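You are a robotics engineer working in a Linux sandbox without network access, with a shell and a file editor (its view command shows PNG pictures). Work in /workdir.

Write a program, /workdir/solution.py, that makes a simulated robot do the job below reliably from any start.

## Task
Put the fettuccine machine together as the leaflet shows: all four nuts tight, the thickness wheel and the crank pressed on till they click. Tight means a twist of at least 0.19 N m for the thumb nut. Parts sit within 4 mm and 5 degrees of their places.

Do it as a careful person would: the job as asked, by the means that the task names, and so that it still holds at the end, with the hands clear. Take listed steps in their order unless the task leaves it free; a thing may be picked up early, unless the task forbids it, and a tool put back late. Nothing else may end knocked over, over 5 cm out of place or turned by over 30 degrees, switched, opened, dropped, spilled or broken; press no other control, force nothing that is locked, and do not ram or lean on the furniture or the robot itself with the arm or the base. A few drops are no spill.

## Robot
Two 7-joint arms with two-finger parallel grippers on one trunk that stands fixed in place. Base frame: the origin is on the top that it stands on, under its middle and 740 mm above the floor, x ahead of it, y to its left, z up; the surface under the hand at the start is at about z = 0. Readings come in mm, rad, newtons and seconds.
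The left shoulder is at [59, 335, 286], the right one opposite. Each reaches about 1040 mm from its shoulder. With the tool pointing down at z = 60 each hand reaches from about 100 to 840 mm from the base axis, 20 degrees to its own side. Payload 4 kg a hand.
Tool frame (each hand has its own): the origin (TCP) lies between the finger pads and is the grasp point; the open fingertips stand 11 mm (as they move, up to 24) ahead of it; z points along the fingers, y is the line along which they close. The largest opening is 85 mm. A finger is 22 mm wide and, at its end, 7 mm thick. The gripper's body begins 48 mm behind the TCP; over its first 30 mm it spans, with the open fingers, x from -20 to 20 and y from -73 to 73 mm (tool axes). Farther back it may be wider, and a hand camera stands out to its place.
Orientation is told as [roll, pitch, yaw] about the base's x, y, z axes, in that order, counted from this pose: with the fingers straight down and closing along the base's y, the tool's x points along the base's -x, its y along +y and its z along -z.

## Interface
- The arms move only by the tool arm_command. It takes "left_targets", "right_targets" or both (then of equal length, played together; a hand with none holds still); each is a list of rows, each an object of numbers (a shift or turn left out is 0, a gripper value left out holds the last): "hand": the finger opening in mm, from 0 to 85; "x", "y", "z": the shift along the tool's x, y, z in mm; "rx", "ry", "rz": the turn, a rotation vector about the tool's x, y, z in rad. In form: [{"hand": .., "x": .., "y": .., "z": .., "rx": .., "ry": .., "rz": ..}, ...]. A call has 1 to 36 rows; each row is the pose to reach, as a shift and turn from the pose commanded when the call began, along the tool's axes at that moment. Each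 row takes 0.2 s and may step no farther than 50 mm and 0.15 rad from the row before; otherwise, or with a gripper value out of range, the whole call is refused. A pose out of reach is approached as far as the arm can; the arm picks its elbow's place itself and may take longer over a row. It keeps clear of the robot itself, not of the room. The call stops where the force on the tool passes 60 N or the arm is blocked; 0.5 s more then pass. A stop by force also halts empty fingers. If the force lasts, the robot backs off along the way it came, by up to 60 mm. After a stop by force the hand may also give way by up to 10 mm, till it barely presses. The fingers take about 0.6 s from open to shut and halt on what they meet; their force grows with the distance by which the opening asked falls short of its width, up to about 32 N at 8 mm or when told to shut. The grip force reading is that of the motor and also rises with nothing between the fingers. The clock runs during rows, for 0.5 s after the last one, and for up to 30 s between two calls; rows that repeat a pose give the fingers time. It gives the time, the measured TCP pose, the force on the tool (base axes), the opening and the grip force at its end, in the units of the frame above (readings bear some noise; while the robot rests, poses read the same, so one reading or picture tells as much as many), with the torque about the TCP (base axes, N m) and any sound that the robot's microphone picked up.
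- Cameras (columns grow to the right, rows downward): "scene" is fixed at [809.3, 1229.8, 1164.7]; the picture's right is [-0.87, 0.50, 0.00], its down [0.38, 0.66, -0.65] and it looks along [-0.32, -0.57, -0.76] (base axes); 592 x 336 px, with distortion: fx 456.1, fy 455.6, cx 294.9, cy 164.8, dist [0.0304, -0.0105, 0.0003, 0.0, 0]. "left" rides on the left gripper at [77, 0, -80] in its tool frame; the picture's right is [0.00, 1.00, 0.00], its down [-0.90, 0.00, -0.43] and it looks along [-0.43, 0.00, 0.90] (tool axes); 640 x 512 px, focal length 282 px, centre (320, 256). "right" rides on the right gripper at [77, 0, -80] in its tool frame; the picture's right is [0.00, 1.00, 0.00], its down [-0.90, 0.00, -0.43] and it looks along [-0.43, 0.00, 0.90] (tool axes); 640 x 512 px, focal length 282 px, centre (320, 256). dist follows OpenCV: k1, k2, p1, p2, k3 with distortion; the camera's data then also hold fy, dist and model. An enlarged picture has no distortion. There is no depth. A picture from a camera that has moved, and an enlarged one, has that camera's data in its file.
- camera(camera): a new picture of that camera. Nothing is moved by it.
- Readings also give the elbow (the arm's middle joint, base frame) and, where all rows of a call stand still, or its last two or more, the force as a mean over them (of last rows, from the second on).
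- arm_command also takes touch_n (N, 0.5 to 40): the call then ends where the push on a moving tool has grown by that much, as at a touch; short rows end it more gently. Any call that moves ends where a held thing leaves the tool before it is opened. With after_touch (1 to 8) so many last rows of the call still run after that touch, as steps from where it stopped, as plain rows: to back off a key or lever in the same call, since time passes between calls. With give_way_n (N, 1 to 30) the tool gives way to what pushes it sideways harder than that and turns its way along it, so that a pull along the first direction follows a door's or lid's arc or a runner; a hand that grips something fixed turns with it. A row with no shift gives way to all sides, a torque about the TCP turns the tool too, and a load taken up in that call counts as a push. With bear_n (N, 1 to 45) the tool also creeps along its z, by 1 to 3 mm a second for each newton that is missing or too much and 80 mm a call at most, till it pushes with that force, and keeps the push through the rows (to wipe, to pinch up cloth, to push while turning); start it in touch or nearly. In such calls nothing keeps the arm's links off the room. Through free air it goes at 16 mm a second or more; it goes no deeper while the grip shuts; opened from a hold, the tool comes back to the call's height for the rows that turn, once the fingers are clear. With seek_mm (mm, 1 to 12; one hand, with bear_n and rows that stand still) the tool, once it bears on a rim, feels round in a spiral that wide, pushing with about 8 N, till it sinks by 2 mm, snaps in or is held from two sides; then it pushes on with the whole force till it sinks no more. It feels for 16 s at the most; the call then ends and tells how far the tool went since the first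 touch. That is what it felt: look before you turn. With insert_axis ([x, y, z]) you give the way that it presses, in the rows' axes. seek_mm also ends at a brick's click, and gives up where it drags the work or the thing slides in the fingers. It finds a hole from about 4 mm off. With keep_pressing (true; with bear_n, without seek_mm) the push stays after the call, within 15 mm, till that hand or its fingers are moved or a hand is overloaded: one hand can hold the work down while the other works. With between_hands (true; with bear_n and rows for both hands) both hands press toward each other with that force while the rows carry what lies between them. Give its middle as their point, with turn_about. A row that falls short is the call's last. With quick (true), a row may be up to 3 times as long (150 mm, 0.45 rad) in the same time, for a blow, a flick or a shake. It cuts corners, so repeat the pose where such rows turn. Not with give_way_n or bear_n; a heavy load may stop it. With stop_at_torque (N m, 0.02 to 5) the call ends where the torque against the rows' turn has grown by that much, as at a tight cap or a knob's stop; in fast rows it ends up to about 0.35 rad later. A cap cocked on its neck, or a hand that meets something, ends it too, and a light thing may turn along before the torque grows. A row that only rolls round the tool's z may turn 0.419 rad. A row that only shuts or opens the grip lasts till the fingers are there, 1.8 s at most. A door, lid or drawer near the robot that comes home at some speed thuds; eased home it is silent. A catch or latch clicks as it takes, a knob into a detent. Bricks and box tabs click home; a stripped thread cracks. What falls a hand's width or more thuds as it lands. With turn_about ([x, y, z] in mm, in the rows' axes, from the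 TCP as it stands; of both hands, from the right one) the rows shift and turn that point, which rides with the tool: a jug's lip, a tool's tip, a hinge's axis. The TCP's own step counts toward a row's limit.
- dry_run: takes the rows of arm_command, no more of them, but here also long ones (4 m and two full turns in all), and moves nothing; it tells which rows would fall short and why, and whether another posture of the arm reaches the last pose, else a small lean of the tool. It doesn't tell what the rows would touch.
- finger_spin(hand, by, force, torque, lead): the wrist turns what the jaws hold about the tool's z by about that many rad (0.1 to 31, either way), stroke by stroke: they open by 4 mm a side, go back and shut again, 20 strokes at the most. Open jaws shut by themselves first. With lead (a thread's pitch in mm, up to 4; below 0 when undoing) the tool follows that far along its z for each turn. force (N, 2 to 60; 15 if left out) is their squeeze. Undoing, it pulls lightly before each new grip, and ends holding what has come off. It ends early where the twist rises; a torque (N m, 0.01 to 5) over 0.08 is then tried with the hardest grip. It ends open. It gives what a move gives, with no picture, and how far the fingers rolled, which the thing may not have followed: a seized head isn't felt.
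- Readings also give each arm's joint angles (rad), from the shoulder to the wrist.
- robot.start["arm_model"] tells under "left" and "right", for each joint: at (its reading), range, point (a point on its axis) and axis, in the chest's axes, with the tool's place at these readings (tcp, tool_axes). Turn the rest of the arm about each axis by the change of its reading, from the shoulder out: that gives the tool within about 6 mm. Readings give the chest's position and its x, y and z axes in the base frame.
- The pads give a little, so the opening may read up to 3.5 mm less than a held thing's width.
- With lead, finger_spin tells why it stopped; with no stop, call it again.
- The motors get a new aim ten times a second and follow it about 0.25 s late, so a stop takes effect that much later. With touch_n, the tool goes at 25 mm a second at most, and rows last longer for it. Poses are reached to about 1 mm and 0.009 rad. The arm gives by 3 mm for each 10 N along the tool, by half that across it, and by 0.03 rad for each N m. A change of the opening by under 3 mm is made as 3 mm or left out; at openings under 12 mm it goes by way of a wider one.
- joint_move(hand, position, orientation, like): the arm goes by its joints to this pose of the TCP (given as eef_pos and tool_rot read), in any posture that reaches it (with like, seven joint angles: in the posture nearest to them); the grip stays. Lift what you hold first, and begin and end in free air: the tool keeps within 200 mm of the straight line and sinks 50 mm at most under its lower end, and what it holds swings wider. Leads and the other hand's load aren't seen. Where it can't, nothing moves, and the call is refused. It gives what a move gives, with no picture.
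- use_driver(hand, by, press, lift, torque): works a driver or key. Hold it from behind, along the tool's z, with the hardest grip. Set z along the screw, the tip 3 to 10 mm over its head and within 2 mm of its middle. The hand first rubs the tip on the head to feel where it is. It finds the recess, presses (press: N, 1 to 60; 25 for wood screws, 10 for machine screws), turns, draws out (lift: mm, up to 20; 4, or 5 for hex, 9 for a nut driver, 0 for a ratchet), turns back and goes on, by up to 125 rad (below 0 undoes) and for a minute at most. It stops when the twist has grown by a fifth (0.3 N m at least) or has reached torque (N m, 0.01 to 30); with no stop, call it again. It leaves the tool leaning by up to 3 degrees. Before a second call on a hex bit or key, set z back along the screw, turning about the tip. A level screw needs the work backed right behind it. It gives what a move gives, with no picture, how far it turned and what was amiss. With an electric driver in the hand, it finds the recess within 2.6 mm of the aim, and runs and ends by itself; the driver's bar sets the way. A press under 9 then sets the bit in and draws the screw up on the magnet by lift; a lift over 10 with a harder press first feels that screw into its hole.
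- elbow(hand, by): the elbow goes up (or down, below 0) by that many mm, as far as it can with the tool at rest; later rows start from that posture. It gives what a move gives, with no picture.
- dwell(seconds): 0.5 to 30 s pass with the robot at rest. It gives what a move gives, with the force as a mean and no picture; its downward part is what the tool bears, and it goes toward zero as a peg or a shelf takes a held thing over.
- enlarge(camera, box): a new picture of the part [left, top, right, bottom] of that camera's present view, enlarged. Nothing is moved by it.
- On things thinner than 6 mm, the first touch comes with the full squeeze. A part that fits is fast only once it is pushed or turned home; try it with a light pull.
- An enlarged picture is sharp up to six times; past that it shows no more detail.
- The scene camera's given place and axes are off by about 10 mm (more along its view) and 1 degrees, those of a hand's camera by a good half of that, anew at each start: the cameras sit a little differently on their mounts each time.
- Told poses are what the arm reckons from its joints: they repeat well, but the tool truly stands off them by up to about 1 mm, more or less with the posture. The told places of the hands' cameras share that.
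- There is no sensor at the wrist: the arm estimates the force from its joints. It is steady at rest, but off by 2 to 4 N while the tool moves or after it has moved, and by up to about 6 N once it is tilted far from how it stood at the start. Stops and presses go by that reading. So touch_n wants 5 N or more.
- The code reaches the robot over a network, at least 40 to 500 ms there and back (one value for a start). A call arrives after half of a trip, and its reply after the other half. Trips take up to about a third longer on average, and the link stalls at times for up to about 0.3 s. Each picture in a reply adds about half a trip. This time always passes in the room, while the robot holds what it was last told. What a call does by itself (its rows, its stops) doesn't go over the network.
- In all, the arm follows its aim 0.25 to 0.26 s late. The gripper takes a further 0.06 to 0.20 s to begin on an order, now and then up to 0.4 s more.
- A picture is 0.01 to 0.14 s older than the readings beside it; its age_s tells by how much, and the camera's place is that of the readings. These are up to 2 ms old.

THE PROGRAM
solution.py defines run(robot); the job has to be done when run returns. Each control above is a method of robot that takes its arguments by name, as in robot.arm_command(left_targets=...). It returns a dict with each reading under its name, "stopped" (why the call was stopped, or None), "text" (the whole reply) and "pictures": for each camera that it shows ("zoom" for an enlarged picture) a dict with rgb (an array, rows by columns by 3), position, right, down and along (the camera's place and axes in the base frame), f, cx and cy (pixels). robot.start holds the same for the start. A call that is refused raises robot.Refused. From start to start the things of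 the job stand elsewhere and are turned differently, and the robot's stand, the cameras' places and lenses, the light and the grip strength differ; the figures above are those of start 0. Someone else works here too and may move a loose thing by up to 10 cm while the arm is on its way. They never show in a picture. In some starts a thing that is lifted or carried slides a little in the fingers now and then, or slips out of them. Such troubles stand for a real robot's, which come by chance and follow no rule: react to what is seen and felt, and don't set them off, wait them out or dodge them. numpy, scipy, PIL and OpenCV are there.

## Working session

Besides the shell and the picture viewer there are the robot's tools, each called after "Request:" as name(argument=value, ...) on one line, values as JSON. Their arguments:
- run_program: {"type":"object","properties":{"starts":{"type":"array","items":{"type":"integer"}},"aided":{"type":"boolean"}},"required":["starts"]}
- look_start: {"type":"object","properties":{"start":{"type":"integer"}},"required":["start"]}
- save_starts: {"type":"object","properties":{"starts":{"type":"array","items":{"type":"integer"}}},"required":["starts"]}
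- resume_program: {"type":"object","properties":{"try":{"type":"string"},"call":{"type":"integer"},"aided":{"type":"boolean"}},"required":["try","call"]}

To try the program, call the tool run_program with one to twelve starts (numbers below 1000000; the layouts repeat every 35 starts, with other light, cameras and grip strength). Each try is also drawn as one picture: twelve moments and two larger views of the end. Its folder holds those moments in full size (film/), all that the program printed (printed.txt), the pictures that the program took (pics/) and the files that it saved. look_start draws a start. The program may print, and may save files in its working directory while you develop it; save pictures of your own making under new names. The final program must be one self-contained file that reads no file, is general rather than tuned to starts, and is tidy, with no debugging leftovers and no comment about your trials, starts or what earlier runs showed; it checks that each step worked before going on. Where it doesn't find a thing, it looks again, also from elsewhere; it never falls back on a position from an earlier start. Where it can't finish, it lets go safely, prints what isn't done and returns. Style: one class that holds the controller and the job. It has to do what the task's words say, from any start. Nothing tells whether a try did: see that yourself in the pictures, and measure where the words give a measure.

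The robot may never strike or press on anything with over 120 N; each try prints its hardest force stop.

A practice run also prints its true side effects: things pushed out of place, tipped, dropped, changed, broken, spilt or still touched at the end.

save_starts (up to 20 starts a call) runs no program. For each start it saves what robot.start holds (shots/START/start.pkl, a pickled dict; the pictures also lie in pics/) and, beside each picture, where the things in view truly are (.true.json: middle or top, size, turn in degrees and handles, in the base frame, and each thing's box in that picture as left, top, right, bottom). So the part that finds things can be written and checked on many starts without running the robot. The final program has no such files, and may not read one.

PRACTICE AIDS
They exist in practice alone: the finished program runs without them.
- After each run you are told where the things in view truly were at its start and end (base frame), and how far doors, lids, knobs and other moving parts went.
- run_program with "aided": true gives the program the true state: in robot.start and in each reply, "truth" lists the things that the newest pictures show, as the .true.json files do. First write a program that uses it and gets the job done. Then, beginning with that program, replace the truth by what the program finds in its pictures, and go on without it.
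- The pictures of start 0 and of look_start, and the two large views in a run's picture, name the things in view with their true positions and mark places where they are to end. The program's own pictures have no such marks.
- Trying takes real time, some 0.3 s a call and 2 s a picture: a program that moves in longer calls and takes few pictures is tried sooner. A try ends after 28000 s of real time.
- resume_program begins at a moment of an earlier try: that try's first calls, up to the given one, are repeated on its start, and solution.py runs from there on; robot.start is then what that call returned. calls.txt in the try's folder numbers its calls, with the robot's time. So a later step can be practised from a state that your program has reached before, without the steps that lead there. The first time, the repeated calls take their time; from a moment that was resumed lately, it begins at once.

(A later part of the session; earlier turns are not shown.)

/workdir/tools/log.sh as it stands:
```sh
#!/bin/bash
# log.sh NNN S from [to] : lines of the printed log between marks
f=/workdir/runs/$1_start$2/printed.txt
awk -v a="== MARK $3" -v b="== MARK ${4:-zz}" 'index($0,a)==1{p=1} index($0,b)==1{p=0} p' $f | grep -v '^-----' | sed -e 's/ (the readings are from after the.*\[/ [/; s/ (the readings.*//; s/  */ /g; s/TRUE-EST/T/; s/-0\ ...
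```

Request:
run_program(starts=[22,1,2,8,10,12,14,15,16,17,18,19], aided=true)

```text
start 22: the program ran to its end; ended at 1283 s after 646 calls; force stops 0; side effects: none; picture: runs/032_start22/film.png
truly, at the start (base frame, mm): pasta machine frame middle [257.0, 283.0, 75.0], turned -9.0 degrees; long grooved roller middle [288.0, -37.0, 24.0], turned 169.0 degrees; short grooved roller middle [380.0, -59.0, 24.0], turned 168.0 degrees; smooth roller middle [334.0, -54.0, 24.0], turned 168.0 degrees; smooth roller middle [240.0, -42.0, 24.0], turned 168.0 degrees; scraper comb middle [201.0, -38.0, 32.0], turned 83.0 degrees; feed chute middle [140.0, -31.0, 51.0], turned 83.0 degrees; flour dish middle [190.0, 672.0, 13.0], turned 90.0 degrees; bearing bar middle [207.0, 495.0, 11.0], turned 90.0 degrees; bearing bar middle [207.0, 550.0, 11.0], turned 90.0 degrees; thumb nut middle [330.0, 495.0, 13.0], turned 90.0 degrees; thumb nut middle [330.0, 550.0, 13.0], turned 90.0 degrees; thumb nut middle [382.0, 495.0, 13.0], turned 90.0 degrees; thumb nut middle [382.0, 550.0, 13.0], turned 90.0 degrees; thickness wheel middle [325.0, 733.0, 14.0], turned 58.0 degrees; hand crank middle [348.0, 640.0, 14.0], turned 180.0 degrees
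truly, at the end (base frame, mm): pasta machine frame middle [346.0, 291.0, 75.0], turned 87.0 degrees; long grooved roller middle [389.0, 320.0, 102.0], turned -3.0 degrees; short grooved roller middle [362.0, 310.0, 102.0], turned 178.0 degrees; smooth roller middle [307.0, 314.0, 102.0], turned 177.0 degrees; smooth roller middle [333.0, 313.0, 102.0], turned 177.0 degrees; scraper comb middle [409.0, 308.0, 110.0], turned 87.0 degrees; feed chute middle [256.0, 318.0, 141.0], turned 87.0 degrees; flour dish middle [349.0, 311.0, 21.0], turned 87.0 degrees; bearing bar middle [343.0, 225.0, 132.0], turned 87.0 degrees; bearing bar middle [351.0, 387.0, 132.0], turned 79.0 degrees; thumb nut middle [330.0, 495.0, 13.0], turned 90.0 degrees; thumb nut middle [330.0, 551.0, 13.0], turned 89.0 degrees; thumb nut middle [272.0, 403.0, 153.0], turned 177.0 degrees; thumb nut middle [382.0, 550.0, 13.0], turned 90.0 degrees; thickness wheel middle [341.0, 190.0, 135.0], turned 141.0 degrees; hand crank middle [395.0, 450.0, 67.0], turned 177.0 degrees
                                                                                                                                                                                                                                                                                                                                                                                                                                                                                                                                                                                                                                                                                                                                                                                                                                                                                                                                                                                                                                                                                                                                                                                                                                                                                                                                                                                      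                                                                                                                                                                                                                                                                                                                                                                                                                                                                                                                                                                                                                                                                                                                                                                                                                                                                                        
smooth roller: test drop | bearing bar: the fingers did not close on it as meant |    [327] SOUND ['heard: thud'] | bearing bar: test drop | SKIPPED thumb nut not found in 6 looks |    [456] SOUND ['heard: thud'] | thumb nut: test drop |    [510] SOUND ['heard: thud'] | thickness wheel: test drop | ALL DONE

start 1: the program ran to its end; ended at 1370 s after 643 calls; force stops 0; side effects: none; picture: runs/032_start1/film.png
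truly, at the start (base frame, mm): pasta machine frame middle [375.0, 344.0, 75.0], turned 105.0 degrees; long grooved roller middle [359.0, 17.0, 24.0], turned 169.0 degrees; short grooved roller middle [451.0, -5.0, 24.0], turned 168.0 degrees; smooth roller middle [404.0, 1.0, 24.0], turned 168.0 degrees; smooth roller middle [311.0, 11.0, 24.0], turned 168.0 degrees; scraper comb middle [271.0, 16.0, 32.0], turned 84.0 degrees; feed chute middle [211.0, 22.0, 51.0], turned 84.0 degrees; flour dish middle [290.0, 722.0, 13.0], turned 90.0 degrees; bearing bar middle [307.0, 545.0, 11.0], turned 90.0 degrees; bearing bar middle [307.0, 600.0, 11.0], turned 90.0 degrees; thumb nut middle [430.0, 545.0, 13.0], turned 90.0 degrees; thumb nut middle [430.0, 600.0, 13.0], turned 90.0 degrees; thumb nut middle [482.0, 545.0, 13.0], turned 90.0 degrees; thumb nut middle [482.0, 600.0, 13.0], turned 90.0 degrees; thickness wheel middle [278.0, 839.0, 10.0], turned -96.0 degrees; hand crank middle [448.0, 690.0, 14.0], turned 180.0 degrees
truly, at the end (base frame, mm): pasta machine frame middle [341.0, 315.0, 75.0], turned 90.0 degrees; long grooved roller middle [382.0, 346.0, 102.0], turned 0.0 degrees; short grooved roller middle [356.0, 336.0, 102.0], turned -179.0 degrees; smooth roller middle [300.0, 336.0, 102.0], turned -179.0 degrees; smooth roller middle [326.0, 336.0, 102.0], turned -179.0 degrees; scraper comb middle [403.0, 337.0, 110.0], turned 90.0 degrees; feed chute middle [250.0, 337.0, 141.0], turned 90.0 degrees; flour dish middle [340.0, 336.0, 21.0], turned 90.0 degrees; bearing bar middle [341.0, 410.0, 132.0], turned 80.0 degrees; bearing bar middle [341.0, 249.0, 132.0], turned 90.0 degrees; thumb nut middle [430.0, 545.0, 13.0], turned 90.0 degrees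; thumb nut middle [262.0, 424.0, 153.0], turned 173.0 degrees; thumb nut middle [420.0, 248.0, 153.0], turned 180.0 degrees; thumb nut middle [482.0, 600.0, 13.0], turned 90.0 degrees; thickness wheel middle [340.0, 214.0, 135.0], turned -7.0 degrees; hand crank middle [383.0, 477.0, 67.0], turned -42.0 degrees
                                                                                                                                                                                                                                                                                                                                                                                                                                                                                                                                                                                                                                                                                                                                                                                                                                                                                                                                                                                                                                                                                                                                                                                                                                                                                                                                                                                                                                                                                                                                                                                                                                                                                                                                                                                                                                                                                                                                                                                                                                                                                                                                                                      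                                                                                                                                  
smooth roller: test drop |    [323] SOUND ['heard: thud'] | bearing bar: test drop | bearing bar: it is no longer where it was |    [402] SOUND ['heard: thud'] | thumb nut: test drop |    [532] SOUND ['heard: thud'] | feed chute: test drop | feed chute: it does not go in | ALL DONE

start 2: the program ran to its end; ended at 1225 s after 613 calls; force stops 0; side effects: none; picture: runs/032_start2/film.png
truly, at the start (base frame, mm): pasta machine frame middle [392.0, 327.0, 75.0], turned -173.0 degrees; long grooved roller middle [366.0, 21.0, 24.0], turned 177.0 degrees; short grooved roller middle [460.0, 12.0, 24.0], turned 177.0 degrees; smooth roller middle [413.0, 11.0, 24.0], turned 177.0 degrees; smooth roller middle [319.0, 8.0, 24.0], turned 177.0 degrees; scraper comb middle [279.0, 7.0, 32.0], turned 92.0 degrees; feed chute middle [219.0, 5.0, 51.0], turned 92.0 degrees; flour dish middle [290.0, 722.0, 13.0], turned 90.0 degrees; bearing bar middle [307.0, 545.0, 11.0], turned 90.0 degrees; bearing bar middle [307.0, 600.0, 11.0], turned 90.0 degrees; thumb nut middle [430.0, 545.0, 13.0], turned 90.0 degrees; thumb nut middle [430.0, 600.0, 13.0], turned 90.0 degrees; thumb nut middle [482.0, 545.0, 13.0], turned 90.0 degrees; thumb nut middle [482.0, 600.0, 13.0], turned 90.0 degrees; thickness wheel middle [386.0, 839.0, 10.0], turned 82.0 degrees; hand crank middle [448.0, 690.0, 14.0], turned 180.0 degrees
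truly, at the end (base frame, mm): pasta machine frame middle [332.0, 336.0, 75.0], turned 93.0 degrees; long grooved roller middle [371.0, 369.0, 102.0], turned 3.0 degrees; short grooved roller middle [346.0, 358.0, 102.0], turned 2.0 degrees; smooth roller middle [291.0, 354.0, 102.0], turned -176.0 degrees; smooth roller middle [316.0, 357.0, 102.0], turned 3.0 degrees; scraper comb middle [393.0, 361.0, 110.0], turned 93.0 degrees; feed chute middle [240.0, 352.0, 141.0], turned 93.0 degrees; flour dish middle [331.0, 357.0, 21.0], turned 93.0 degrees; bearing bar middle [335.0, 270.0, 132.0], turned -87.0 degrees; bearing bar middle [326.0, 429.0, 132.0], turned 83.0 degrees; thumb nut middle [430.0, 545.0, 13.0], turned 88.0 degrees; thumb nut middle [416.0, 275.0, 153.0], turned -177.0 degrees; thumb nut middle [445.0, 525.0, 13.0], turned 140.0 degrees; thumb nut middle [246.0, 439.0, 153.0], turned -176.0 degrees; thickness wheel middle [338.0, 235.0, 135.0], turned 174.0 degrees; hand crank middle [364.0, 500.0, 67.0], turned -169.0 degrees
                                                                                                                                                                                                                                                                                                                                                                                                                                                                                                                                                                                                                                                                                                                                                                                                                                                                                                                                                                                                                                                                                                                                                                                                                                                                                                                                                                                   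                                                                                                                                                                                                                                                                                                                                                                                                                                                                                                                                                                                                                                                                                                                                                                                                                                                                                                                                                                                                                                  
smooth roller: test drop | bearing bar: test drop |    [422] SOUND ['heard: thud'] | thumb nut: test drop |    [521] SOUND ['heard: thud'] | feed chute: test drop | ALL DONE

start 8: the program ran to its end; ended at 1305 s after 606 calls; force stops 0; side effects: none; picture: runs/032_start8/film.png
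truly, at the start (base frame, mm): pasta machine frame middle [340.0, 343.0, 75.0], turned -12.0 degrees; long grooved roller middle [359.0, 35.0, 24.0], turned 175.0 degrees; short grooved roller middle [453.0, 21.0, 24.0], turned 174.0 degrees; smooth roller middle [406.0, 22.0, 24.0], turned 174.0 degrees; smooth roller middle [312.0, 24.0, 24.0], turned 174.0 degrees; scraper comb middle [272.0, 25.0, 32.0], turned 89.0 degrees; feed chute middle [211.0, 26.0, 51.0], turned 89.0 degrees; flour dish middle [290.0, 722.0, 13.0], turned 90.0 degrees; bearing bar middle [307.0, 545.0, 11.0], turned 90.0 degrees; bearing bar middle [307.0, 600.0, 11.0], turned 90.0 degrees; thumb nut middle [430.0, 545.0, 13.0], turned 90.0 degrees; thumb nut middle [430.0, 600.0, 13.0], turned 90.0 degrees; thumb nut middle [482.0, 545.0, 13.0], turned 90.0 degrees; thumb nut middle [482.0, 600.0, 13.0], turned 90.0 degrees; thickness wheel middle [494.0, 833.0, 10.0], turned 127.0 degrees; hand crank middle [448.0, 690.0, 14.0], turned 180.0 degrees
truly, at the end (base frame, mm): pasta machine frame middle [342.0, 319.0, 75.0], turned 90.0 degrees; long grooved roller middle [383.0, 350.0, 102.0], turned 0.0 degrees; short grooved roller middle [357.0, 339.0, 102.0], turned -1.0 degrees; smooth roller middle [300.0, 341.0, 102.0], turned -179.0 degrees; smooth roller middle [326.0, 341.0, 102.0], turned -179.0 degrees; scraper comb middle [404.0, 338.0, 110.0], turned 90.0 degrees; feed chute middle [250.0, 340.0, 141.0], turned 90.0 degrees; flour dish middle [342.0, 339.0, 21.0], turned 90.0 degrees; bearing bar middle [342.0, 415.0, 132.0], turned -99.0 degrees; bearing bar middle [342.0, 252.0, 132.0], turned 90.0 degrees; thumb nut middle [430.0, 545.0, 13.0], turned 90.0 degrees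; thumb nut middle [413.0, 594.0, 13.0], turned 99.0 degrees; thumb nut middle [421.0, 252.0, 153.0], turned 180.0 degrees; thumb nut middle [262.0, 427.0, 153.0], turned 180.0 degrees; thickness wheel middle [341.0, 218.0, 135.0], turned -135.0 degrees; hand crank middle [383.0, 481.0, 67.0], turned -5.0 degrees
                                                                                                                                                                                                                                                                                                                                                                                                                                                                                                                                                                                                                                                                                                                                                                                                                                                                                                                                                                                                                                                                                                                                                                                                                                                                                                                                                                                                                                                                                                                                                                                                                                                                                                                                                                                                                                                                                                                                                                                                                                                                                                                                                                     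                                                                                                                                                                                                    
long grooved roller: test drop |    [320] SOUND ['heard: thud'] | bearing bar: test drop |    [376] SOUND ['heard: thud'] | thumb nut: test drop |    [470] SOUND ['heard: thud'] | thickness wheel: test drop | ALL DONE

start 10: the program ran to its end; ended at 1289 s after 613 calls; force stops 0; side effects: none; picture: runs/032_start10/film.png
truly, at the start (base frame, mm): pasta machine frame middle [266.0, 337.0, 75.0], turned 113.0 degrees; long grooved roller middle [274.0, 7.0, 24.0], turned 169.0 degrees; short grooved roller middle [366.0, -16.0, 24.0], turned 168.0 degrees; smooth roller middle [319.0, -10.0, 24.0], turned 168.0 degrees; smooth roller middle [226.0, 1.0, 24.0], turned 168.0 degrees; scraper comb middle [186.0, 6.0, 32.0], turned 83.0 degrees; feed chute middle [126.0, 13.0, 51.0], turned 83.0 degrees; flour dish middle [179.0, 712.0, 13.0], turned -172.0 degrees; bearing bar middle [207.0, 545.0, 11.0], turned 90.0 degrees; bearing bar middle [207.0, 600.0, 11.0], turned 90.0 degrees; thumb nut middle [330.0, 545.0, 13.0], turned 90.0 degrees; thumb nut middle [330.0, 600.0, 13.0], turned 90.0 degrees; thumb nut middle [382.0, 545.0, 13.0], turned 90.0 degrees; thumb nut middle [382.0, 600.0, 13.0], turned 90.0 degrees; thickness wheel middle [370.0, 765.0, 14.0], turned 90.0 degrees; hand crank middle [348.0, 690.0, 14.0], turned 180.0 degrees
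truly, at the end (base frame, mm): pasta machine frame middle [336.0, 339.0, 75.0], turned 91.0 degrees; long grooved roller middle [377.0, 371.0, 102.0], turned 1.0 degrees; short grooved roller middle [350.0, 359.0, 102.0], turned 1.0 degrees; smooth roller middle [294.0, 360.0, 102.0], turned 1.0 degrees; smooth roller middle [321.0, 359.0, 102.0], turned -178.0 degrees; scraper comb middle [398.0, 361.0, 110.0], turned 91.0 degrees; feed chute middle [244.0, 358.0, 141.0], turned 91.0 degrees; flour dish middle [335.0, 360.0, 21.0], turned -89.0 degrees; bearing bar middle [336.0, 272.0, 132.0], turned 91.0 degrees; bearing bar middle [334.0, 433.0, 132.0], turned 81.0 degrees; thumb nut middle [330.0, 545.0, 13.0], turned 90.0 degrees; thumb nut middle [417.0, 274.0, 153.0], turned -179.0 degrees; thumb nut middle [382.0, 545.0, 13.0], turned 90.0 degrees; thumb nut middle [255.0, 446.0, 153.0], turned 180.0 degrees; thickness wheel middle [346.0, 746.0, 20.0], turned 140.0 degrees; hand crank middle [375.0, 501.0, 67.0], turned -179.0 degrees
                                                                                                                                                                                                                                                                                                                                                                                                                                                                                                                                                                                                                                                                                                                                                                                                                                                                                                                                                                                                                                                                                                                                                                                                                                                                                                                                                                                      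                                                                                                                                                                                                                                                                                                                                                                                                                                                                                                                                                                                                                                                                                                                                                                                                                                                                                           
   [102] SOUND ['heard: thud'] | smooth roller: test drop | bearing bar: test drop | bearing bar: it did not lie the right way up |    [430] SOUND ['heard: thud'] | thumb nut: test drop |    [485] SOUND ['heard: thud'] | thickness wheel: test drop | SKIPPED thickness wheel not found in 6 looks | ALL DONE

start 12: the program ran to its end; ended at 1472 s after 641 calls; force stops 0; side effects: none; picture: runs/032_start12/film.png
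truly, at the start (base frame, mm): pasta machine frame middle [363.0, 366.0, 75.0], turned -16.0 degrees; long grooved roller middle [378.0, 29.0, 24.0], turned 176.0 degrees; short grooved roller middle [472.0, 18.0, 24.0], turned 176.0 degrees; smooth roller middle [425.0, 18.0, 24.0], turned 176.0 degrees; smooth roller middle [331.0, 17.0, 24.0], turned 176.0 degrees; scraper comb middle [291.0, 16.0, 32.0], turned 91.0 degrees; feed chute middle [230.0, 16.0, 51.0], turned 91.0 degrees; flour dish middle [276.0, 726.0, 13.0], turned -94.0 degrees; bearing bar middle [307.0, 545.0, 11.0], turned 90.0 degrees; bearing bar middle [307.0, 600.0, 11.0], turned 90.0 degrees; thumb nut middle [430.0, 545.0, 13.0], turned 90.0 degrees; thumb nut middle [430.0, 600.0, 13.0], turned 90.0 degrees; thumb nut middle [482.0, 545.0, 13.0], turned 90.0 degrees; thumb nut middle [482.0, 600.0, 13.0], turned 90.0 degrees; thickness wheel middle [445.0, 869.0, 10.0], turned -36.0 degrees; hand crank middle [448.0, 690.0, 14.0], turned 180.0 degrees
truly, at the end (base frame, mm): pasta machine frame middle [348.0, 313.0, 75.0], turned 86.0 degrees; long grooved roller middle [391.0, 342.0, 102.0], turned -4.0 degrees; short grooved roller middle [364.0, 332.0, 102.0], turned -4.0 degrees; smooth roller middle [308.0, 337.0, 102.0], turned 178.0 degrees; smooth roller middle [334.0, 335.0, 102.0], turned 178.0 degrees; scraper comb middle [411.0, 331.0, 110.0], turned 86.0 degrees; feed chute middle [258.0, 340.0, 141.0], turned 86.0 degrees; flour dish middle [351.0, 334.0, 21.0], turned -94.0 degrees; bearing bar middle [344.0, 247.0, 132.0], turned -93.0 degrees; bearing bar middle [354.0, 408.0, 132.0], turned 77.0 degrees; thumb nut middle [275.0, 426.0, 153.0], turned 176.0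 degrees; thumb nut middle [424.0, 242.0, 153.0], turned 176.0 degrees; thumb nut middle [482.0, 545.0, 13.0], turned 90.0 degrees; thumb nut middle [482.0, 600.0, 13.0], turned 90.0 degrees; thickness wheel middle [342.0, 212.0, 135.0], turned 41.0 degrees; hand crank middle [399.0, 472.0, 67.0], turned -14.0 degrees
                                                                                                                                                                                                                                                                                                                                                                                                                                                                                                                                                                                                                                                                                                                                                                                                                                                                                                                                                                                                                                                                                                                                                                                                                                                                                                                                                                                                                                                                                                                                                                                                                                                                                                                                                                                                                                                                                                                                                                                                                                                                                                                                                                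                                                                                                                                                                                                                                                                               
short grooved roller: test drop | bearing bar: test drop |    [416] SOUND ['heard: thud'] | thumb nut: test drop | feed chute: test drop | ALL DONE

start 14: the program ran to its end; ended at 2061 s after 941 calls; force stops 0; side effects: pm feed was dropped, not set down; pm smooth1 was dropped, not set down; pm crank was dropped, not set down; picture: runs/032_start14/film.png
truly, at the start (base frame, mm): pasta machine frame middle [297.0, 340.0, 75.0], turned 126.0 degrees; long grooved roller middle [284.0, 22.0, 24.0], turned 174.0 degrees; short grooved roller middle [378.0, 8.0, 24.0], turned 173.0 degrees; smooth roller middle [331.0, 9.0, 24.0], turned 173.0 degrees; smooth roller middle [237.0, 11.0, 24.0], turned 173.0 degrees; scraper comb middle [197.0, 12.0, 32.0], turned 88.0 degrees; feed chute middle [136.0, 14.0, 51.0], turned 88.0 degrees; flour dish middle [190.0, 722.0, 13.0], turned 90.0 degrees; bearing bar middle [207.0, 545.0, 11.0], turned 90.0 degrees; bearing bar middle [207.0, 600.0, 11.0], turned 90.0 degrees; thumb nut middle [330.0, 545.0, 13.0], turned 90.0 degrees; thumb nut middle [330.0, 600.0, 13.0], turned 90.0 degrees; thumb nut middle [382.0, 545.0, 13.0], turned 90.0 degrees; thumb nut middle [382.0, 600.0, 13.0], turned 90.0 degrees; thickness wheel middle [279.0, 839.0, 10.0], turned 86.0 degrees; hand crank middle [348.0, 690.0, 14.0], turned 180.0 degrees
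truly, at the end (base frame, mm): pasta machine frame middle [331.0, 335.0, 75.0], turned 94.0 degrees; long grooved roller middle [370.0, 368.0, 102.0], turned 3.0 degrees; short grooved roller middle [344.0, 357.0, 102.0], turned 3.0 degrees; smooth roller middle [288.0, 354.0, 102.0], turned -176.0 degrees; smooth roller middle [314.0, 356.0, 102.0], turned -176.0 degrees; scraper comb middle [391.0, 361.0, 110.0], turned 94.0 degrees; feed chute middle [238.0, 349.0, 141.0], turned 94.0 degrees; flour dish middle [329.0, 356.0, 21.0], turned -86.0 degrees; bearing bar middle [323.0, 441.0, 132.0], turned 94.0 degrees; bearing bar middle [335.0, 270.0, 132.0], turned 94.0 degrees; thumb nut middle [340.0, 551.0, 13.0], turned 121.0 degrees; thumb nut middle [330.0, 600.0, 13.0], turned 90.0 degrees; thumb nut middle [382.0, 545.0, 13.0], turned 90.0 degrees; thumb nut middle [382.0, 600.0, 13.0], turned 90.0 degrees; thickness wheel middle [337.0, 234.0, 135.0], turned 166.0 degrees; hand crank middle [365.0, 675.0, 17.0], turned 120.0 degrees
                                                                                                                                                                                                                                                                                                                                                                                                                                                                                                                                                                                                                                                                                                                                                                                                                                                                                                                                                                                                                                                                                                                                                                                                                                                                                                                                                                                       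                                                                                                                                                                                                                                                                                                                                                                                                                                                                               
nut: test drop | thumb nut: the fingers do not get at it | thumb nut: the fingers do not get at it | thumb nut: the fingers do not get at it | thumb nut: the fingers do not get at it | SKIPPED thumb nut seventh find |    [571] SOUND ['heard: thud'] | feed chute: test drop |    [639] SOUND ['heard: thud'] | crank: test drop | crank: it is no longer where it was | crank: it does not go on | crank: it does not go on | crank: it does not go on | crank: it does not go on | crank: it does not go on | crank: it does not go on | crank: it does not go on | crank: it does not go on | crank: it does not go on | crank: it is no longer where it was | SKIPPED crank the crank could not be fitted | ALL DONE

start 15: the program ran to its end; ended at 1527 s after 685 calls; force stops 0; side effects: none; picture: runs/032_start15/film.png
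truly, at the start (base frame, mm): pasta machine frame middle [271.0, 342.0, 75.0], turned 165.0 degrees; long grooved roller middle [387.0, 23.0, 24.0], turned 162.0 degrees; short grooved roller middle [476.0, -11.0, 24.0], turned 161.0 degrees; smooth roller middle [430.0, 0.0, 24.0], turned 161.0 degrees; smooth roller middle [339.0, 23.0, 24.0], turned 161.0 degrees; scraper comb middle [300.0, 33.0, 32.0], turned 76.0 degrees; feed chute middle [241.0, 47.0, 51.0], turned 76.0 degrees; flour dish middle [290.0, 722.0, 13.0], turned 90.0 degrees; bearing bar middle [307.0, 545.0, 11.0], turned 90.0 degrees; bearing bar middle [307.0, 600.0, 11.0], turned 90.0 degrees; thumb nut middle [430.0, 545.0, 13.0], turned 90.0 degrees; thumb nut middle [430.0, 600.0, 13.0], turned 90.0 degrees; thumb nut middle [482.0, 545.0, 13.0], turned 90.0 degrees; thumb nut middle [482.0, 600.0, 13.0], turned 90.0 degrees; thickness wheel middle [484.0, 779.0, 14.0], turned 102.0 degrees; hand crank middle [448.0, 690.0, 14.0], turned 180.0 degrees
truly, at the end (base frame, mm): pasta machine frame middle [331.0, 326.0, 75.0], turned 94.0 degrees; long grooved roller middle [369.0, 360.0, 102.0], turned 4.0 degrees; short grooved roller middle [344.0, 348.0, 102.0], turned 3.0 degrees; smooth roller middle [289.0, 344.0, 102.0], turned -174.0 degrees; smooth roller middle [315.0, 345.0, 102.0], turned -176.0 degrees; scraper comb middle [391.0, 351.0, 110.0], turned 94.0 degrees; feed chute middle [238.0, 339.0, 141.0], turned 94.0 degrees; flour dish middle [329.0, 346.0, 21.0], turned 94.0 degrees; bearing bar middle [324.0, 421.0, 132.0], turned 85.0 degrees; bearing bar middle [335.0, 259.0, 132.0], turned 94.0 degrees; thumb nut middle [430.0, 545.0, 13.0], turned 90.0 degrees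; thumb nut middle [475.0, 574.0, 16.0], turned 1.0 degrees; thumb nut middle [416.0, 266.0, 153.0], turned 95.0 degrees; thumb nut middle [243.0, 427.0, 153.0], turned 93.0 degrees; thickness wheel middle [339.0, 225.0, 135.0], turned -162.0 degrees; hand crank middle [359.0, 490.0, 67.0], turned -175.0 degrees
                                                                                                                                                                                                                                                                                                                                                                                                                                                                                                                                                                                                                                                                                                                                                                                                                                                                                                                                                                                                                                                                                                                                                                                                                                                                                                                                                                                                                                                                                                                                                                                                                                                                                                                                                                                                                                                                                                                                                                                                                                                                                                                                                                      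                                                                                                 
long grooved roller: test drop | bearing bar: test drop | bearing bar: the fingers did not close on it as meant |    [407] SOUND ['heard: thud'] | thumb nut: test drop | thickness wheel: it does not go in |    [575] SOUND ['heard: thud'] | feed chute: test drop | feed chute: it is no longer where it was | ALL DONE

start 16: the program ran to its end; ended at 1345 s after 614 calls; force stops 0; side effects: none; picture: runs/032_start16/film.png
truly, at the start (base frame, mm): pasta machine frame middle [351.0, 347.0, 75.0], turned 173.0 degrees; long grooved roller middle [385.0, 36.0, 24.0], turned -177.0 degrees; short grooved roller middle [480.0, 37.0, 24.0], turned -177.0 degrees; smooth roller middle [434.0, 30.0, 24.0], turned -177.0 degrees; smooth roller middle [340.0, 18.0, 24.0], turned -177.0 degrees; scraper comb middle [301.0, 13.0, 32.0], turned 98.0 degrees; feed chute middle [241.0, 5.0, 51.0], turned 98.0 degrees; flour dish middle [290.0, 722.0, 13.0], turned 90.0 degrees; bearing bar middle [307.0, 545.0, 11.0], turned 90.0 degrees; bearing bar middle [307.0, 600.0, 11.0], turned 90.0 degrees; thumb nut middle [430.0, 545.0, 13.0], turned 90.0 degrees; thumb nut middle [430.0, 600.0, 13.0], turned 90.0 degrees; thumb nut middle [482.0, 545.0, 13.0], turned 90.0 degrees; thumb nut middle [482.0, 600.0, 13.0], turned 90.0 degrees; thickness wheel middle [439.0, 832.0, 10.0], turned 120.0 degrees; hand crank middle [448.0, 690.0, 14.0], turned 180.0 degrees
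truly, at the end (base frame, mm): pasta machine frame middle [324.0, 337.0, 75.0], turned 98.0 degrees; long grooved roller middle [361.0, 374.0, 102.0], turned 8.0 degrees; short grooved roller middle [336.0, 360.0, 102.0], turned 8.0 degrees; smooth roller middle [281.0, 352.0, 102.0], turned -171.0 degrees; smooth roller middle [307.0, 356.0, 102.0], turned -172.0 degrees; scraper comb middle [383.0, 366.0, 110.0], turned 98.0 degrees; feed chute middle [231.0, 345.0, 141.0], turned 98.0 degrees; flour dish middle [322.0, 357.0, 21.0], turned 98.0 degrees; bearing bar middle [334.0, 272.0, 132.0], turned 98.0 degrees; bearing bar middle [311.0, 430.0, 132.0], turned 88.0 degrees; thumb nut middle [430.0, 545.0, 13.0], turned 90.0 degrees; thumb nut middle [413.0, 283.0, 153.0], turned -172.0 degrees; thumb nut middle [230.0, 433.0, 153.0], turned 172.0 degrees; thumb nut middle [482.0, 600.0, 13.0], turned 90.0 degrees; thickness wheel middle [489.0, 830.0, 10.0], turned 64.0 degrees; hand crank middle [342.0, 503.0, 67.0], turned -170.0 degrees
                                                                                                                                                                                                                                                                                                                                                                                                                                                                                                                                                                                                                                                                                                                                                                                                                                                                                                                                                                                                                                                                                                                                                                                                                                                                                                                                                                                     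                                                                                                                                                                                                                                                                                                                                                                                                                                                                                                                                                                                                                                                        
long grooved roller: test drop |    [324] SOUND ['heard: thud'] | bearing bar: test drop |    [413] SOUND ['heard: thud'] | thumb nut: test drop | thickness wheel: test drop | thickness wheel: the left arm cannot reach [466. 862. 250.] | thickness wheel: the left arm cannot reach [464. 859. 250.] | thickness wheel: the left arm cannot reach [464. 860. 250.] | thickness wheel: the left arm cannot reach [464. 860. 250.] | thickness wheel: the left arm cannot reach [522. 810. 250.] | SKIPPED thickness wheel seventh find | ALL DONE

start 17: the program ran to its end; ended at 1271 s after 655 calls; force stops 0; side effects: none; picture: runs/032_start17/film.png
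truly, at the start (base frame, mm): pasta machine frame middle [390.0, 340.0, 75.0], turned -110.0 degrees; long grooved roller middle [361.0, 19.0, 24.0], turned 176.0 degrees; short grooved roller middle [455.0, 7.0, 24.0], turned 175.0 degrees; smooth roller middle [408.0, 7.0, 24.0], turned 175.0 degrees; smooth roller middle [314.0, 7.0, 24.0], turned 175.0 degrees; scraper comb middle [274.0, 7.0, 32.0], turned 90.0 degrees; feed chute middle [213.0, 7.0, 51.0], turned 90.0 degrees; flour dish middle [287.0, 723.0, 13.0], turned 91.0 degrees; bearing bar middle [307.0, 546.0, 11.0], turned 91.0 degrees; bearing bar middle [306.0, 601.0, 11.0], turned 91.0 degrees; thumb nut middle [430.0, 548.0, 13.0], turned 91.0 degrees; thumb nut middle [429.0, 603.0, 13.0], turned 91.0 degrees; thumb nut middle [482.0, 548.0, 13.0], turned 91.0 degrees; thumb nut middle [481.0, 603.0, 13.0], turned 91.0 degrees; thickness wheel middle [393.0, 775.0, 14.0], turned -173.0 degrees; hand crank middle [446.0, 693.0, 14.0], turned -179.0 degrees
truly, at the end (base frame, mm): pasta machine frame middle [334.0, 308.0, 75.0], turned 93.0 degrees; long grooved roller middle [373.0, 341.0, 102.0], turned 3.0 degrees; short grooved roller middle [347.0, 330.0, 102.0], turned 3.0 degrees; smooth roller middle [292.0, 327.0, 102.0], turned -175.0 degrees; smooth roller middle [317.0, 329.0, 102.0], turned -175.0 degrees; scraper comb middle [394.0, 332.0, 110.0], turned 93.0 degrees; feed chute middle [241.0, 323.0, 141.0], turned 93.0 degrees; flour dish middle [333.0, 329.0, 21.0], turned 93.0 degrees; bearing bar middle [327.0, 409.0, 145.0], turned 89.0 degrees; bearing bar middle [337.0, 241.0, 132.0], turned 93.0 degrees; thumb nut middle [430.0, 548.0, 13.0], turned 91.0 degrees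; thumb nut middle [417.0, 247.0, 153.0], turned -176.0 degrees; thumb nut middle [360.0, 525.0, 17.0], turned -177.0 degrees; thumb nut middle [247.0, 411.0, 153.0], turned -176.0 degrees; thickness wheel middle [340.0, 207.0, 135.0], turned -78.0 degrees; hand crank middle [365.0, 472.0, 67.0], turned -175.0 degrees
                                                                                                                                                                                                                                                                                                                                                                                                                                                                                                                                                                                                                                                                                                                                                                                                                                                                                                                                                                                                                                                                                                                                                                                                                                                                                                                                                                                                                                                                                                                                                                                                                                                                                                                                                                                                                                                                                                                                                                                                                                                                                                                                                                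                                                                                                                                                                                                         
flour dish: it slipped out of the fingers |    [253] SOUND ['heard: thud'] | long grooved roller: test drop |    [440] SOUND ['heard: thud'] | thumb nut: test drop | feed chute: test drop | crank: test drop | ALL DONE

start 18: the program ran to its end; ended at 1690 s after 789 calls; force stops 0; side effects: none; picture: runs/032_start18/film.png
truly, at the start (base frame, mm): pasta machine frame middle [326.0, 376.0, 75.0], turned 13.0 degrees; long grooved roller middle [379.0, 24.0, 24.0], turned 166.0 degrees; short grooved roller middle [470.0, -3.0, 24.0], turned 165.0 degrees; smooth roller middle [424.0, 5.0, 24.0], turned 165.0 degrees; smooth roller middle [331.0, 20.0, 24.0], turned 165.0 degrees; scraper comb middle [292.0, 27.0, 32.0], turned 81.0 degrees; feed chute middle [232.0, 37.0, 51.0], turned 81.0 degrees; flour dish middle [290.0, 722.0, 13.0], turned 90.0 degrees; bearing bar middle [307.0, 545.0, 11.0], turned 90.0 degrees; bearing bar middle [307.0, 600.0, 11.0], turned 90.0 degrees; thumb nut middle [430.0, 545.0, 13.0], turned 90.0 degrees; thumb nut middle [430.0, 600.0, 13.0], turned 90.0 degrees; thumb nut middle [482.0, 545.0, 13.0], turned 90.0 degrees; thumb nut middle [482.0, 600.0, 13.0], turned 90.0 degrees; thickness wheel middle [407.0, 775.0, 14.0], turned 46.0 degrees; hand crank middle [448.0, 690.0, 14.0], turned 180.0 degrees
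truly, at the end (base frame, mm): pasta machine frame middle [342.0, 322.0, 75.0], turned 90.0 degrees; long grooved roller middle [383.0, 353.0, 102.0], turned 2.0 degrees; short grooved roller middle [358.0, 342.0, 102.0], turned -179.0 degrees; smooth roller middle [301.0, 343.0, 102.0], turned -179.0 degrees; smooth roller middle [328.0, 343.0, 102.0], turned 180.0 degrees; scraper comb middle [404.0, 343.0, 110.0], turned 90.0 degrees; feed chute middle [251.0, 343.0, 141.0], turned 90.0 degrees; flour dish middle [342.0, 343.0, 21.0], turned 89.0 degrees; bearing bar middle [342.0, 416.0, 132.0], turned 80.0 degrees; bearing bar middle [342.0, 255.0, 132.0], turned 90.0 degrees; thumb nut middle [263.0, 430.0, 153.0], turned 179.0 degrees; thumb nut middle [422.0, 255.0, 153.0], turned 162.0 degrees; thumb nut middle [482.0, 545.0, 13.0], turned 90.0 degrees; thumb nut middle [482.0, 600.0, 13.0], turned 90.0 degrees; thickness wheel middle [342.0, 221.0, 135.0], turned 144.0 degrees; hand crank middle [384.0, 483.0, 67.0], turned -2.0 degrees
                                                                                                                                                                                                                                                                                                                                                                                                                                                                                                                                                                                                                                                                                                                                                                                                                                                                                                                                                                                                                                                                                                                                                                                                                                                                                                                                                                                    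                                                                                                                                                                                                                                                                                                                                                                                                                                                                                                         
smooth roller: it does not sit in its place | smooth roller: it is no longer where it was | smooth roller: it is no longer where it was | smooth roller: it is no longer where it was | smooth roller: it is no longer where it was | smooth roller: it is no longer where it was | SKIPPED smooth roller seventh find | long grooved roller: test drop | bearing bar: it slipped out of the fingers | bearing bar: it slipped out of the fingers | bearing bar: it slipped out of the fingers |    [500] SOUND ['heard: thud'] | thumb nut: test drop |    [591] SOUND ['heard: thud'] | thickness wheel: test drop | thickness wheel: it did not lie the right way up | crank: test drop | ALL DONE

start 19: the program ran to its end; ended at 1581 s after 712 calls; force stops 0; side effects: none; picture: runs/032_start19/film.png
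truly, at the start (base frame, mm): pasta machine frame middle [435.0, 350.0, 75.0], turned -106.0 degrees; long grooved roller middle [357.0, 43.0, 24.0], turned 178.0 degrees; short grooved roller middle [451.0, 35.0, 24.0], turned 177.0 degrees; smooth roller middle [405.0, 33.0, 24.0], turned 177.0 degrees; smooth roller middle [311.0, 29.0, 24.0], turned 177.0 degrees; scraper comb middle [271.0, 28.0, 32.0], turned 92.0 degrees; feed chute middle [210.0, 25.0, 51.0], turned 92.0 degrees; flour dish middle [290.0, 722.0, 13.0], turned 90.0 degrees; bearing bar middle [307.0, 545.0, 11.0], turned 90.0 degrees; bearing bar middle [307.0, 600.0, 11.0], turned 90.0 degrees; thumb nut middle [430.0, 545.0, 13.0], turned 90.0 degrees; thumb nut middle [430.0, 600.0, 13.0], turned 90.0 degrees; thumb nut middle [482.0, 545.0, 13.0], turned 90.0 degrees; thumb nut middle [482.0, 600.0, 13.0], turned 90.0 degrees; thickness wheel middle [511.0, 830.0, 10.0], turned 156.0 degrees; hand crank middle [448.0, 690.0, 14.0], turned 180.0 degrees
truly, at the end (base frame, mm): pasta machine frame middle [335.0, 318.0, 75.0], turned 92.0 degrees; long grooved roller middle [375.0, 351.0, 102.0], turned 2.0 degrees; short grooved roller middle [349.0, 339.0, 102.0], turned 1.0 degrees; smooth roller middle [293.0, 338.0, 102.0], turned -177.0 degrees; smooth roller middle [319.0, 339.0, 102.0], turned -177.0 degrees; scraper comb middle [396.0, 340.0, 110.0], turned 92.0 degrees; feed chute middle [243.0, 336.0, 141.0], turned 92.0 degrees; flour dish middle [335.0, 339.0, 21.0], turned 92.0 degrees; bearing bar middle [331.0, 413.0, 132.0], turned 83.0 degrees; bearing bar middle [337.0, 251.0, 132.0], turned 92.0 degrees; thumb nut middle [357.0, 539.0, 13.0], turned -158.0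 degrees; thumb nut middle [417.0, 254.0, 153.0], turned -178.0 degrees; thumb nut middle [482.0, 545.0, 13.0], turned 90.0 degrees; thumb nut middle [251.0, 423.0, 153.0], turned -178.0 degrees; thickness wheel middle [338.0, 217.0, 135.0], turned 159.0 degrees; hand crank middle [370.0, 481.0, 67.0], turned -177.0 degrees
                                                                                                                                                                                                                                                                                                                                                                                                                                                                                                                                                                                                                                                                                                                                                                                                                                                                                                                                                                                                                                                                                                                                                                                                                                                                                                                                                                                                                                                                                                                                                                                                                                                                                                                                                                                                                                                                                                                                                                                                                                                                                                                                                          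                                                                                           
   [171] SOUND ['heard: thud'] | smooth roller: test drop | bearing bar: test drop |    [456] SOUND ['heard: thud'] | thumb nut: test drop | thickness wheel: it does not go in | thickness wheel: it does not go in | feed chute: test drop | feed chute: it is no longer where it was | feed chute: it is no longer where it was | ALL DONE
```

```bash
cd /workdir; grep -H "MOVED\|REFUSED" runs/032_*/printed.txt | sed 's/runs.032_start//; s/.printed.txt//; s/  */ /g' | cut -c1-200
```

```text
1: [636] MOVED bearing bar [-11.6 1.4 0.1] ['play', 'move', 'set_crank', 'install'] tool [110.6 -16.1 181.2] 12.8
10: [606] MOVED bearing bar [-12.7 -0.1 0.1] ['play', 'move', 'set_crank', 'install'] tool [110.2 -18.8 181.3] 12.7
12: [634] MOVED bearing bar [-11.9 0.6 0.1] ['play', 'move', 'set_crank', 'install'] tool [111.7 -15.4 180.8] 12.8
15: [678] MOVED bearing bar [-11.9 0. 0.1] ['play', 'move', 'set_crank', 'install'] tool [109.3 -21.8 182. ] 12.8
16: [607] MOVED bearing bar [-12.8 0.7 0.1] ['play', 'move', 'set_crank', 'install'] tool [110.3 -19.5 181.1] 12.7
17: [648] MOVED bearing bar [-6. 1.8 13.1] ['play', 'move', 'set_crank', 'install'] tool [111.6 -16.1 182.2] 12.8
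18: [259] MOVED smooth roller [ 0.5 -1. 0.3] ['play', 'move', 'feel', 'feel'] tool [ 0. -15.6 147.3] 24.4
18: [782] MOVED bearing bar [-5.7 -0.1 13.1] ['play', 'move', 'set_crank', 'install'] tool [110.5 -46.3 181.5] 12.8
18: [783] MOVED bearing bar [-12.7 -0.1 0.1] ['play', 'grip', 'inspect', 'inspect'] tool [110.4 -46.1 181. ] 60.3
19: [705] MOVED bearing bar [-11.7 0.7 0.1] ['play', 'move', 'set_crank', 'install'] tool [110.4 -16.4 180.3] 12.8
2: [606] MOVED bearing bar [-13.6 2.7 0.1] ['play', 'move', 'set_crank', 'install'] tool [109.7 -15.6 181. ] 12.9
22: [8] REFUSED joint_move it found no way there; nothing moved [165.7259811967114, 282.91176460996934, 266.6621446190776] [252.6 298.7 314.6]
22: [10] REFUSED joint_move it found no way there; nothing moved [165.7259811967114, 282.91176460996934, 266.6621446190776] [420.1 283. 306.3]
22: [11] REFUSED joint_move it found no way there; nothing moved [160.15905715830874, 282.91176460996934, 306.27286736874044] [420.1 283. 306.3]
22: [13] REFUSED joint_move it found no way there; nothing moved [160.15905715830874, 282.91176460996934, 306.27286736874044] [419.9 282.5 346.3]
22: [639] MOVED bearing bar [-10.7 -0.5 0.1] ['play', 'move', 'set_crank', 'install'] tool [110.3 -17.4 180.8] 12.9
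8: [599] MOVED bearing bar [-10.9 0.5 0.1] ['play', 'move', 'set_crank', 'install'] tool [111.2 -17.4 179.9] 12.9
```

```bash
cd /workdir && echo "--22"; tools/log.sh 032 22 08 09 | cut -c1-170; echo "--18"; tools/log.sh 032 18 02 04 | head -32;  tools/log.sh 032 18 06 08 | head -40
```

```text
--22
== MARK 08 thumb nut call 398 t 821.1
 v070 spot thumb nut 0.42 [305.8 669.2 15.4] [73.6 71.3 65.7] T [ 15.6 -118.9 -1.7] tilt 0
 v071 spot thumb nut 0.80 [383. 549.5 2.8] [ 0 0 0.] T [-1. 0.5 1.5] tilt 0
 v072 spot thumb nut 0.44 [320.1 730.9 2.8] [ 0 0 -0.] T [ 9.9 -180.9 1.5] tilt 0
 v073 spot thumb nut 0.45 [305.6 640.8 16. ] [75. 73.8 65.2] T [ 15.7 -90.7 -1.9] tilt 0
 v074 spot thumb nut 0.48 [322.4 669.5 15.6] [ 71.6 -75.2 -68.6] T [ 16.2 -119.9 -1.9] tilt 0
 v075 spot thumb nut 0.79 [382.8 549.6 2.9] [ 0 0 0.] T [-0.8 0.4 1.4] tilt 0
SKIPPED thumb nut not found in 6 looks
--18
== MARK 02 smooth roller call 127 t 316.1
 v023 spot smooth roller 0.57 [330.5 20.2 24.2] [0 0 80.5] T [ 0.5 -0.2 -0.2] tilt 90
 hover [-0.5 -0.3 0.1 0 0 0 ] z 24.3 ['0.54', '0.62']
 v026 hand 0.56 [ 0 -0.1 0.8 0 -0.3 -0.1] T [ 0.3 3.6 -1.7] tilt 90 NOM [-3.7 -0.3 0.9]
 v027 hand 0.54 [ 0.3 0.4 0.3 0 -0.3 -0.1] T [ 0.3 3.6 -0.4] tilt 90 NOM [-3.9 0.2 0.1]
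 [154] feel left 2.7 lower [-0.4, -0.8, 2.5]
 v028 inspect smooth roller 0.20 [ 1. 0.4 -0.1 0 0.6 -1. ] T [ 0.2 2.7 17.8] tilt 79
smooth roller: it does not sit in its place
 v029 spot smooth roller 0.50 [420.3 337.9 136.7] [ 0 0 88.9] T [-93.3 7.1 -16.7] tilt 79
 hover [0.8 0.1 0.2 0 0 0.5] z 136.9 ['0.46', '0.30']
smooth roller: it is no longer where it was
 v031 found frame [341.4 342.3] 89.5
 v032 spot smooth roller 0.43 [421.7 337.7 135.5] [ 0 0 88.6] T [-94.7 7.3 -15.5] tilt 79
 hover [ 0.8 1.4 1.7 0 0 0.6] z 137.2 ['0.45', '0.27']
smooth roller: it is no longer where it was
 v034 found frame [341.4 342.5] 89.5
 v035 spot smooth roller 0.37 [419.8 333.1 154.5] [ 0 0 87.5] T [-92.8 11.9 -34.5] tilt 79
 hover [ 0.2 0.7 0.1 0 0 0.1] z 154.6 ['0.35', '0.17']
smooth roller: it is no longer where it was
 v037 found frame [341.7 342.3] 89.5
 v038 spot smooth roller 0.36 [420.9 333.3 152.3] [ 0 0 86.6] T [-93.9 11.7 -32.3] tilt 79
 v039 spot smooth roller 0.51 [445.2 379.6 132.6] [0 0 89.5] T [-118.2 -34.6 -12.6] tilt 79
 hover [-0.2 0 0.5 0 0 -0.1] z 133.1 ['0.50', '0.15']
smooth roller: it is no longer where it was
 v041 found frame [341.5 342.3] 89.5
 v042 spot smooth roller 0.54 [423.8 374.4 108.2] [0 0 89.8] T [-96.8 -29.4 11.8] tilt 79
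 hover [ 0 0.1 -0.4 0 0 0.9] z 107.9 ['0.37', '0.17']
smooth roller: it is no longer where it was
 v044 found frame [341.6 342.1] 89.5
SKIPPED smooth roller seventh find
== MARK 03 short grooved roller call 234 t 578.0
 v045 spot short grooved roller 0.62 [469.7 -3.7 24.6] [0 0 80.3] T [ 0.3 0.7 -0.6] tilt 90
== MARK 06 bearing bar call 356 t 843.9
 v067 spot bearing bar 0.91 [306.2 599.4 3.6] [0 0 89.8] T [0.8 0.6 0.5] tilt 0
 hover [ 0.1 0 -0.2 0 0 0 ] z 3.4 ['0.91', '0.74']
 [374] STOP arm_command stopped in row 1 (left hand): the held thing left the tool; the commanded pose is now the measured one [306.3 599.5 70.9]
bearing bar: it slipped out of the fingers
 v070 spot bearing bar 0.86 [305.9 543.8 4. ] [ 0 0 89.8] T [1.1 1.2 0.1] tilt 0
 hover [ 0.6 -0.3 1. 0 0 0 ] z 5.0 ['0.78', '0.63']
 [394] STOP arm_command stopped in row 1 (left hand): the held thing left the tool; the commanded pose is now the measured one [306.2 544.7 76.9]
bearing bar: it slipped out of the fingers
 v073 spot bearing bar 0.88 [305.8 598.2 4. ] [ 0 0 90.] T [1.2 0.8 0.1] tilt 0
 hover [ 0 0.2 0.1 0 0 0 ] z 4.1 ['0.88', '0.79']
 v076 hand 0.76 [-0.2 -0.3 0.4 0.3 -0.1 -0.2] T [0.9 0.3 0.1] tilt 0 NOM [ 1.2 -0.1 -0.4]
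 v077 hand 0.77 [0 -0.1 0.3 0.1 0 -0.2] T [ 0.4 -0.3 -0.5] tilt 0 NOM [0.5 0.3 0.3]
 v078 inspect bearing bar 0.76 [-0.5 0 -0.2 0.7 -0.2 0.2] T [ 0.8 -0.3 0 ] tilt 0
== MARK 07 bearing bar call 429 t 964.3
 v079 spot bearing bar 0.84 [306.5 547.2 4. ] [ 0 0 89.3] T [1.5 0.8 0.1] tilt 0
 hover [ 0.2 -0.2 0.6 0 0 0 ] z 4.6 ['0.83', '0.83']
 [446] STOP arm_command stopped in row 5 (left hand): the held thing left the tool; the commanded pose is now the measured one [307.4 547.1 72.4]
bearing bar: it slipped out of the fingers
 v082 spot bearing bar 0.85 [306.8 542.3 4.1] [ 0 0 89.] T [1.2 0.7 0 ] tilt 0
 hover [0.3 0.1 0 0 0 0.2] z 4.1 ['0.81', '0.79']
 v085 hand 0.83 [ 0 -0.2 0.2 0.1 0 -0.1] T [ 1.1 -0.2 -0.5] tilt 0 NOM [1.3 0.2 0.3]
 v086 hand 0.81 [-0.3 0.2 0.2 0.2 -0.1 -0.1] T [ 1.2 0.6 -0.2] tilt 0 NOM [ 1. -0.3 0 ]
 v087 inspect bearing bar 0.80 [-0.8 0.1 -0.7 0.1 -0.4 -0.4] T [ 1.1 -0.5 -0.3] tilt 0
```

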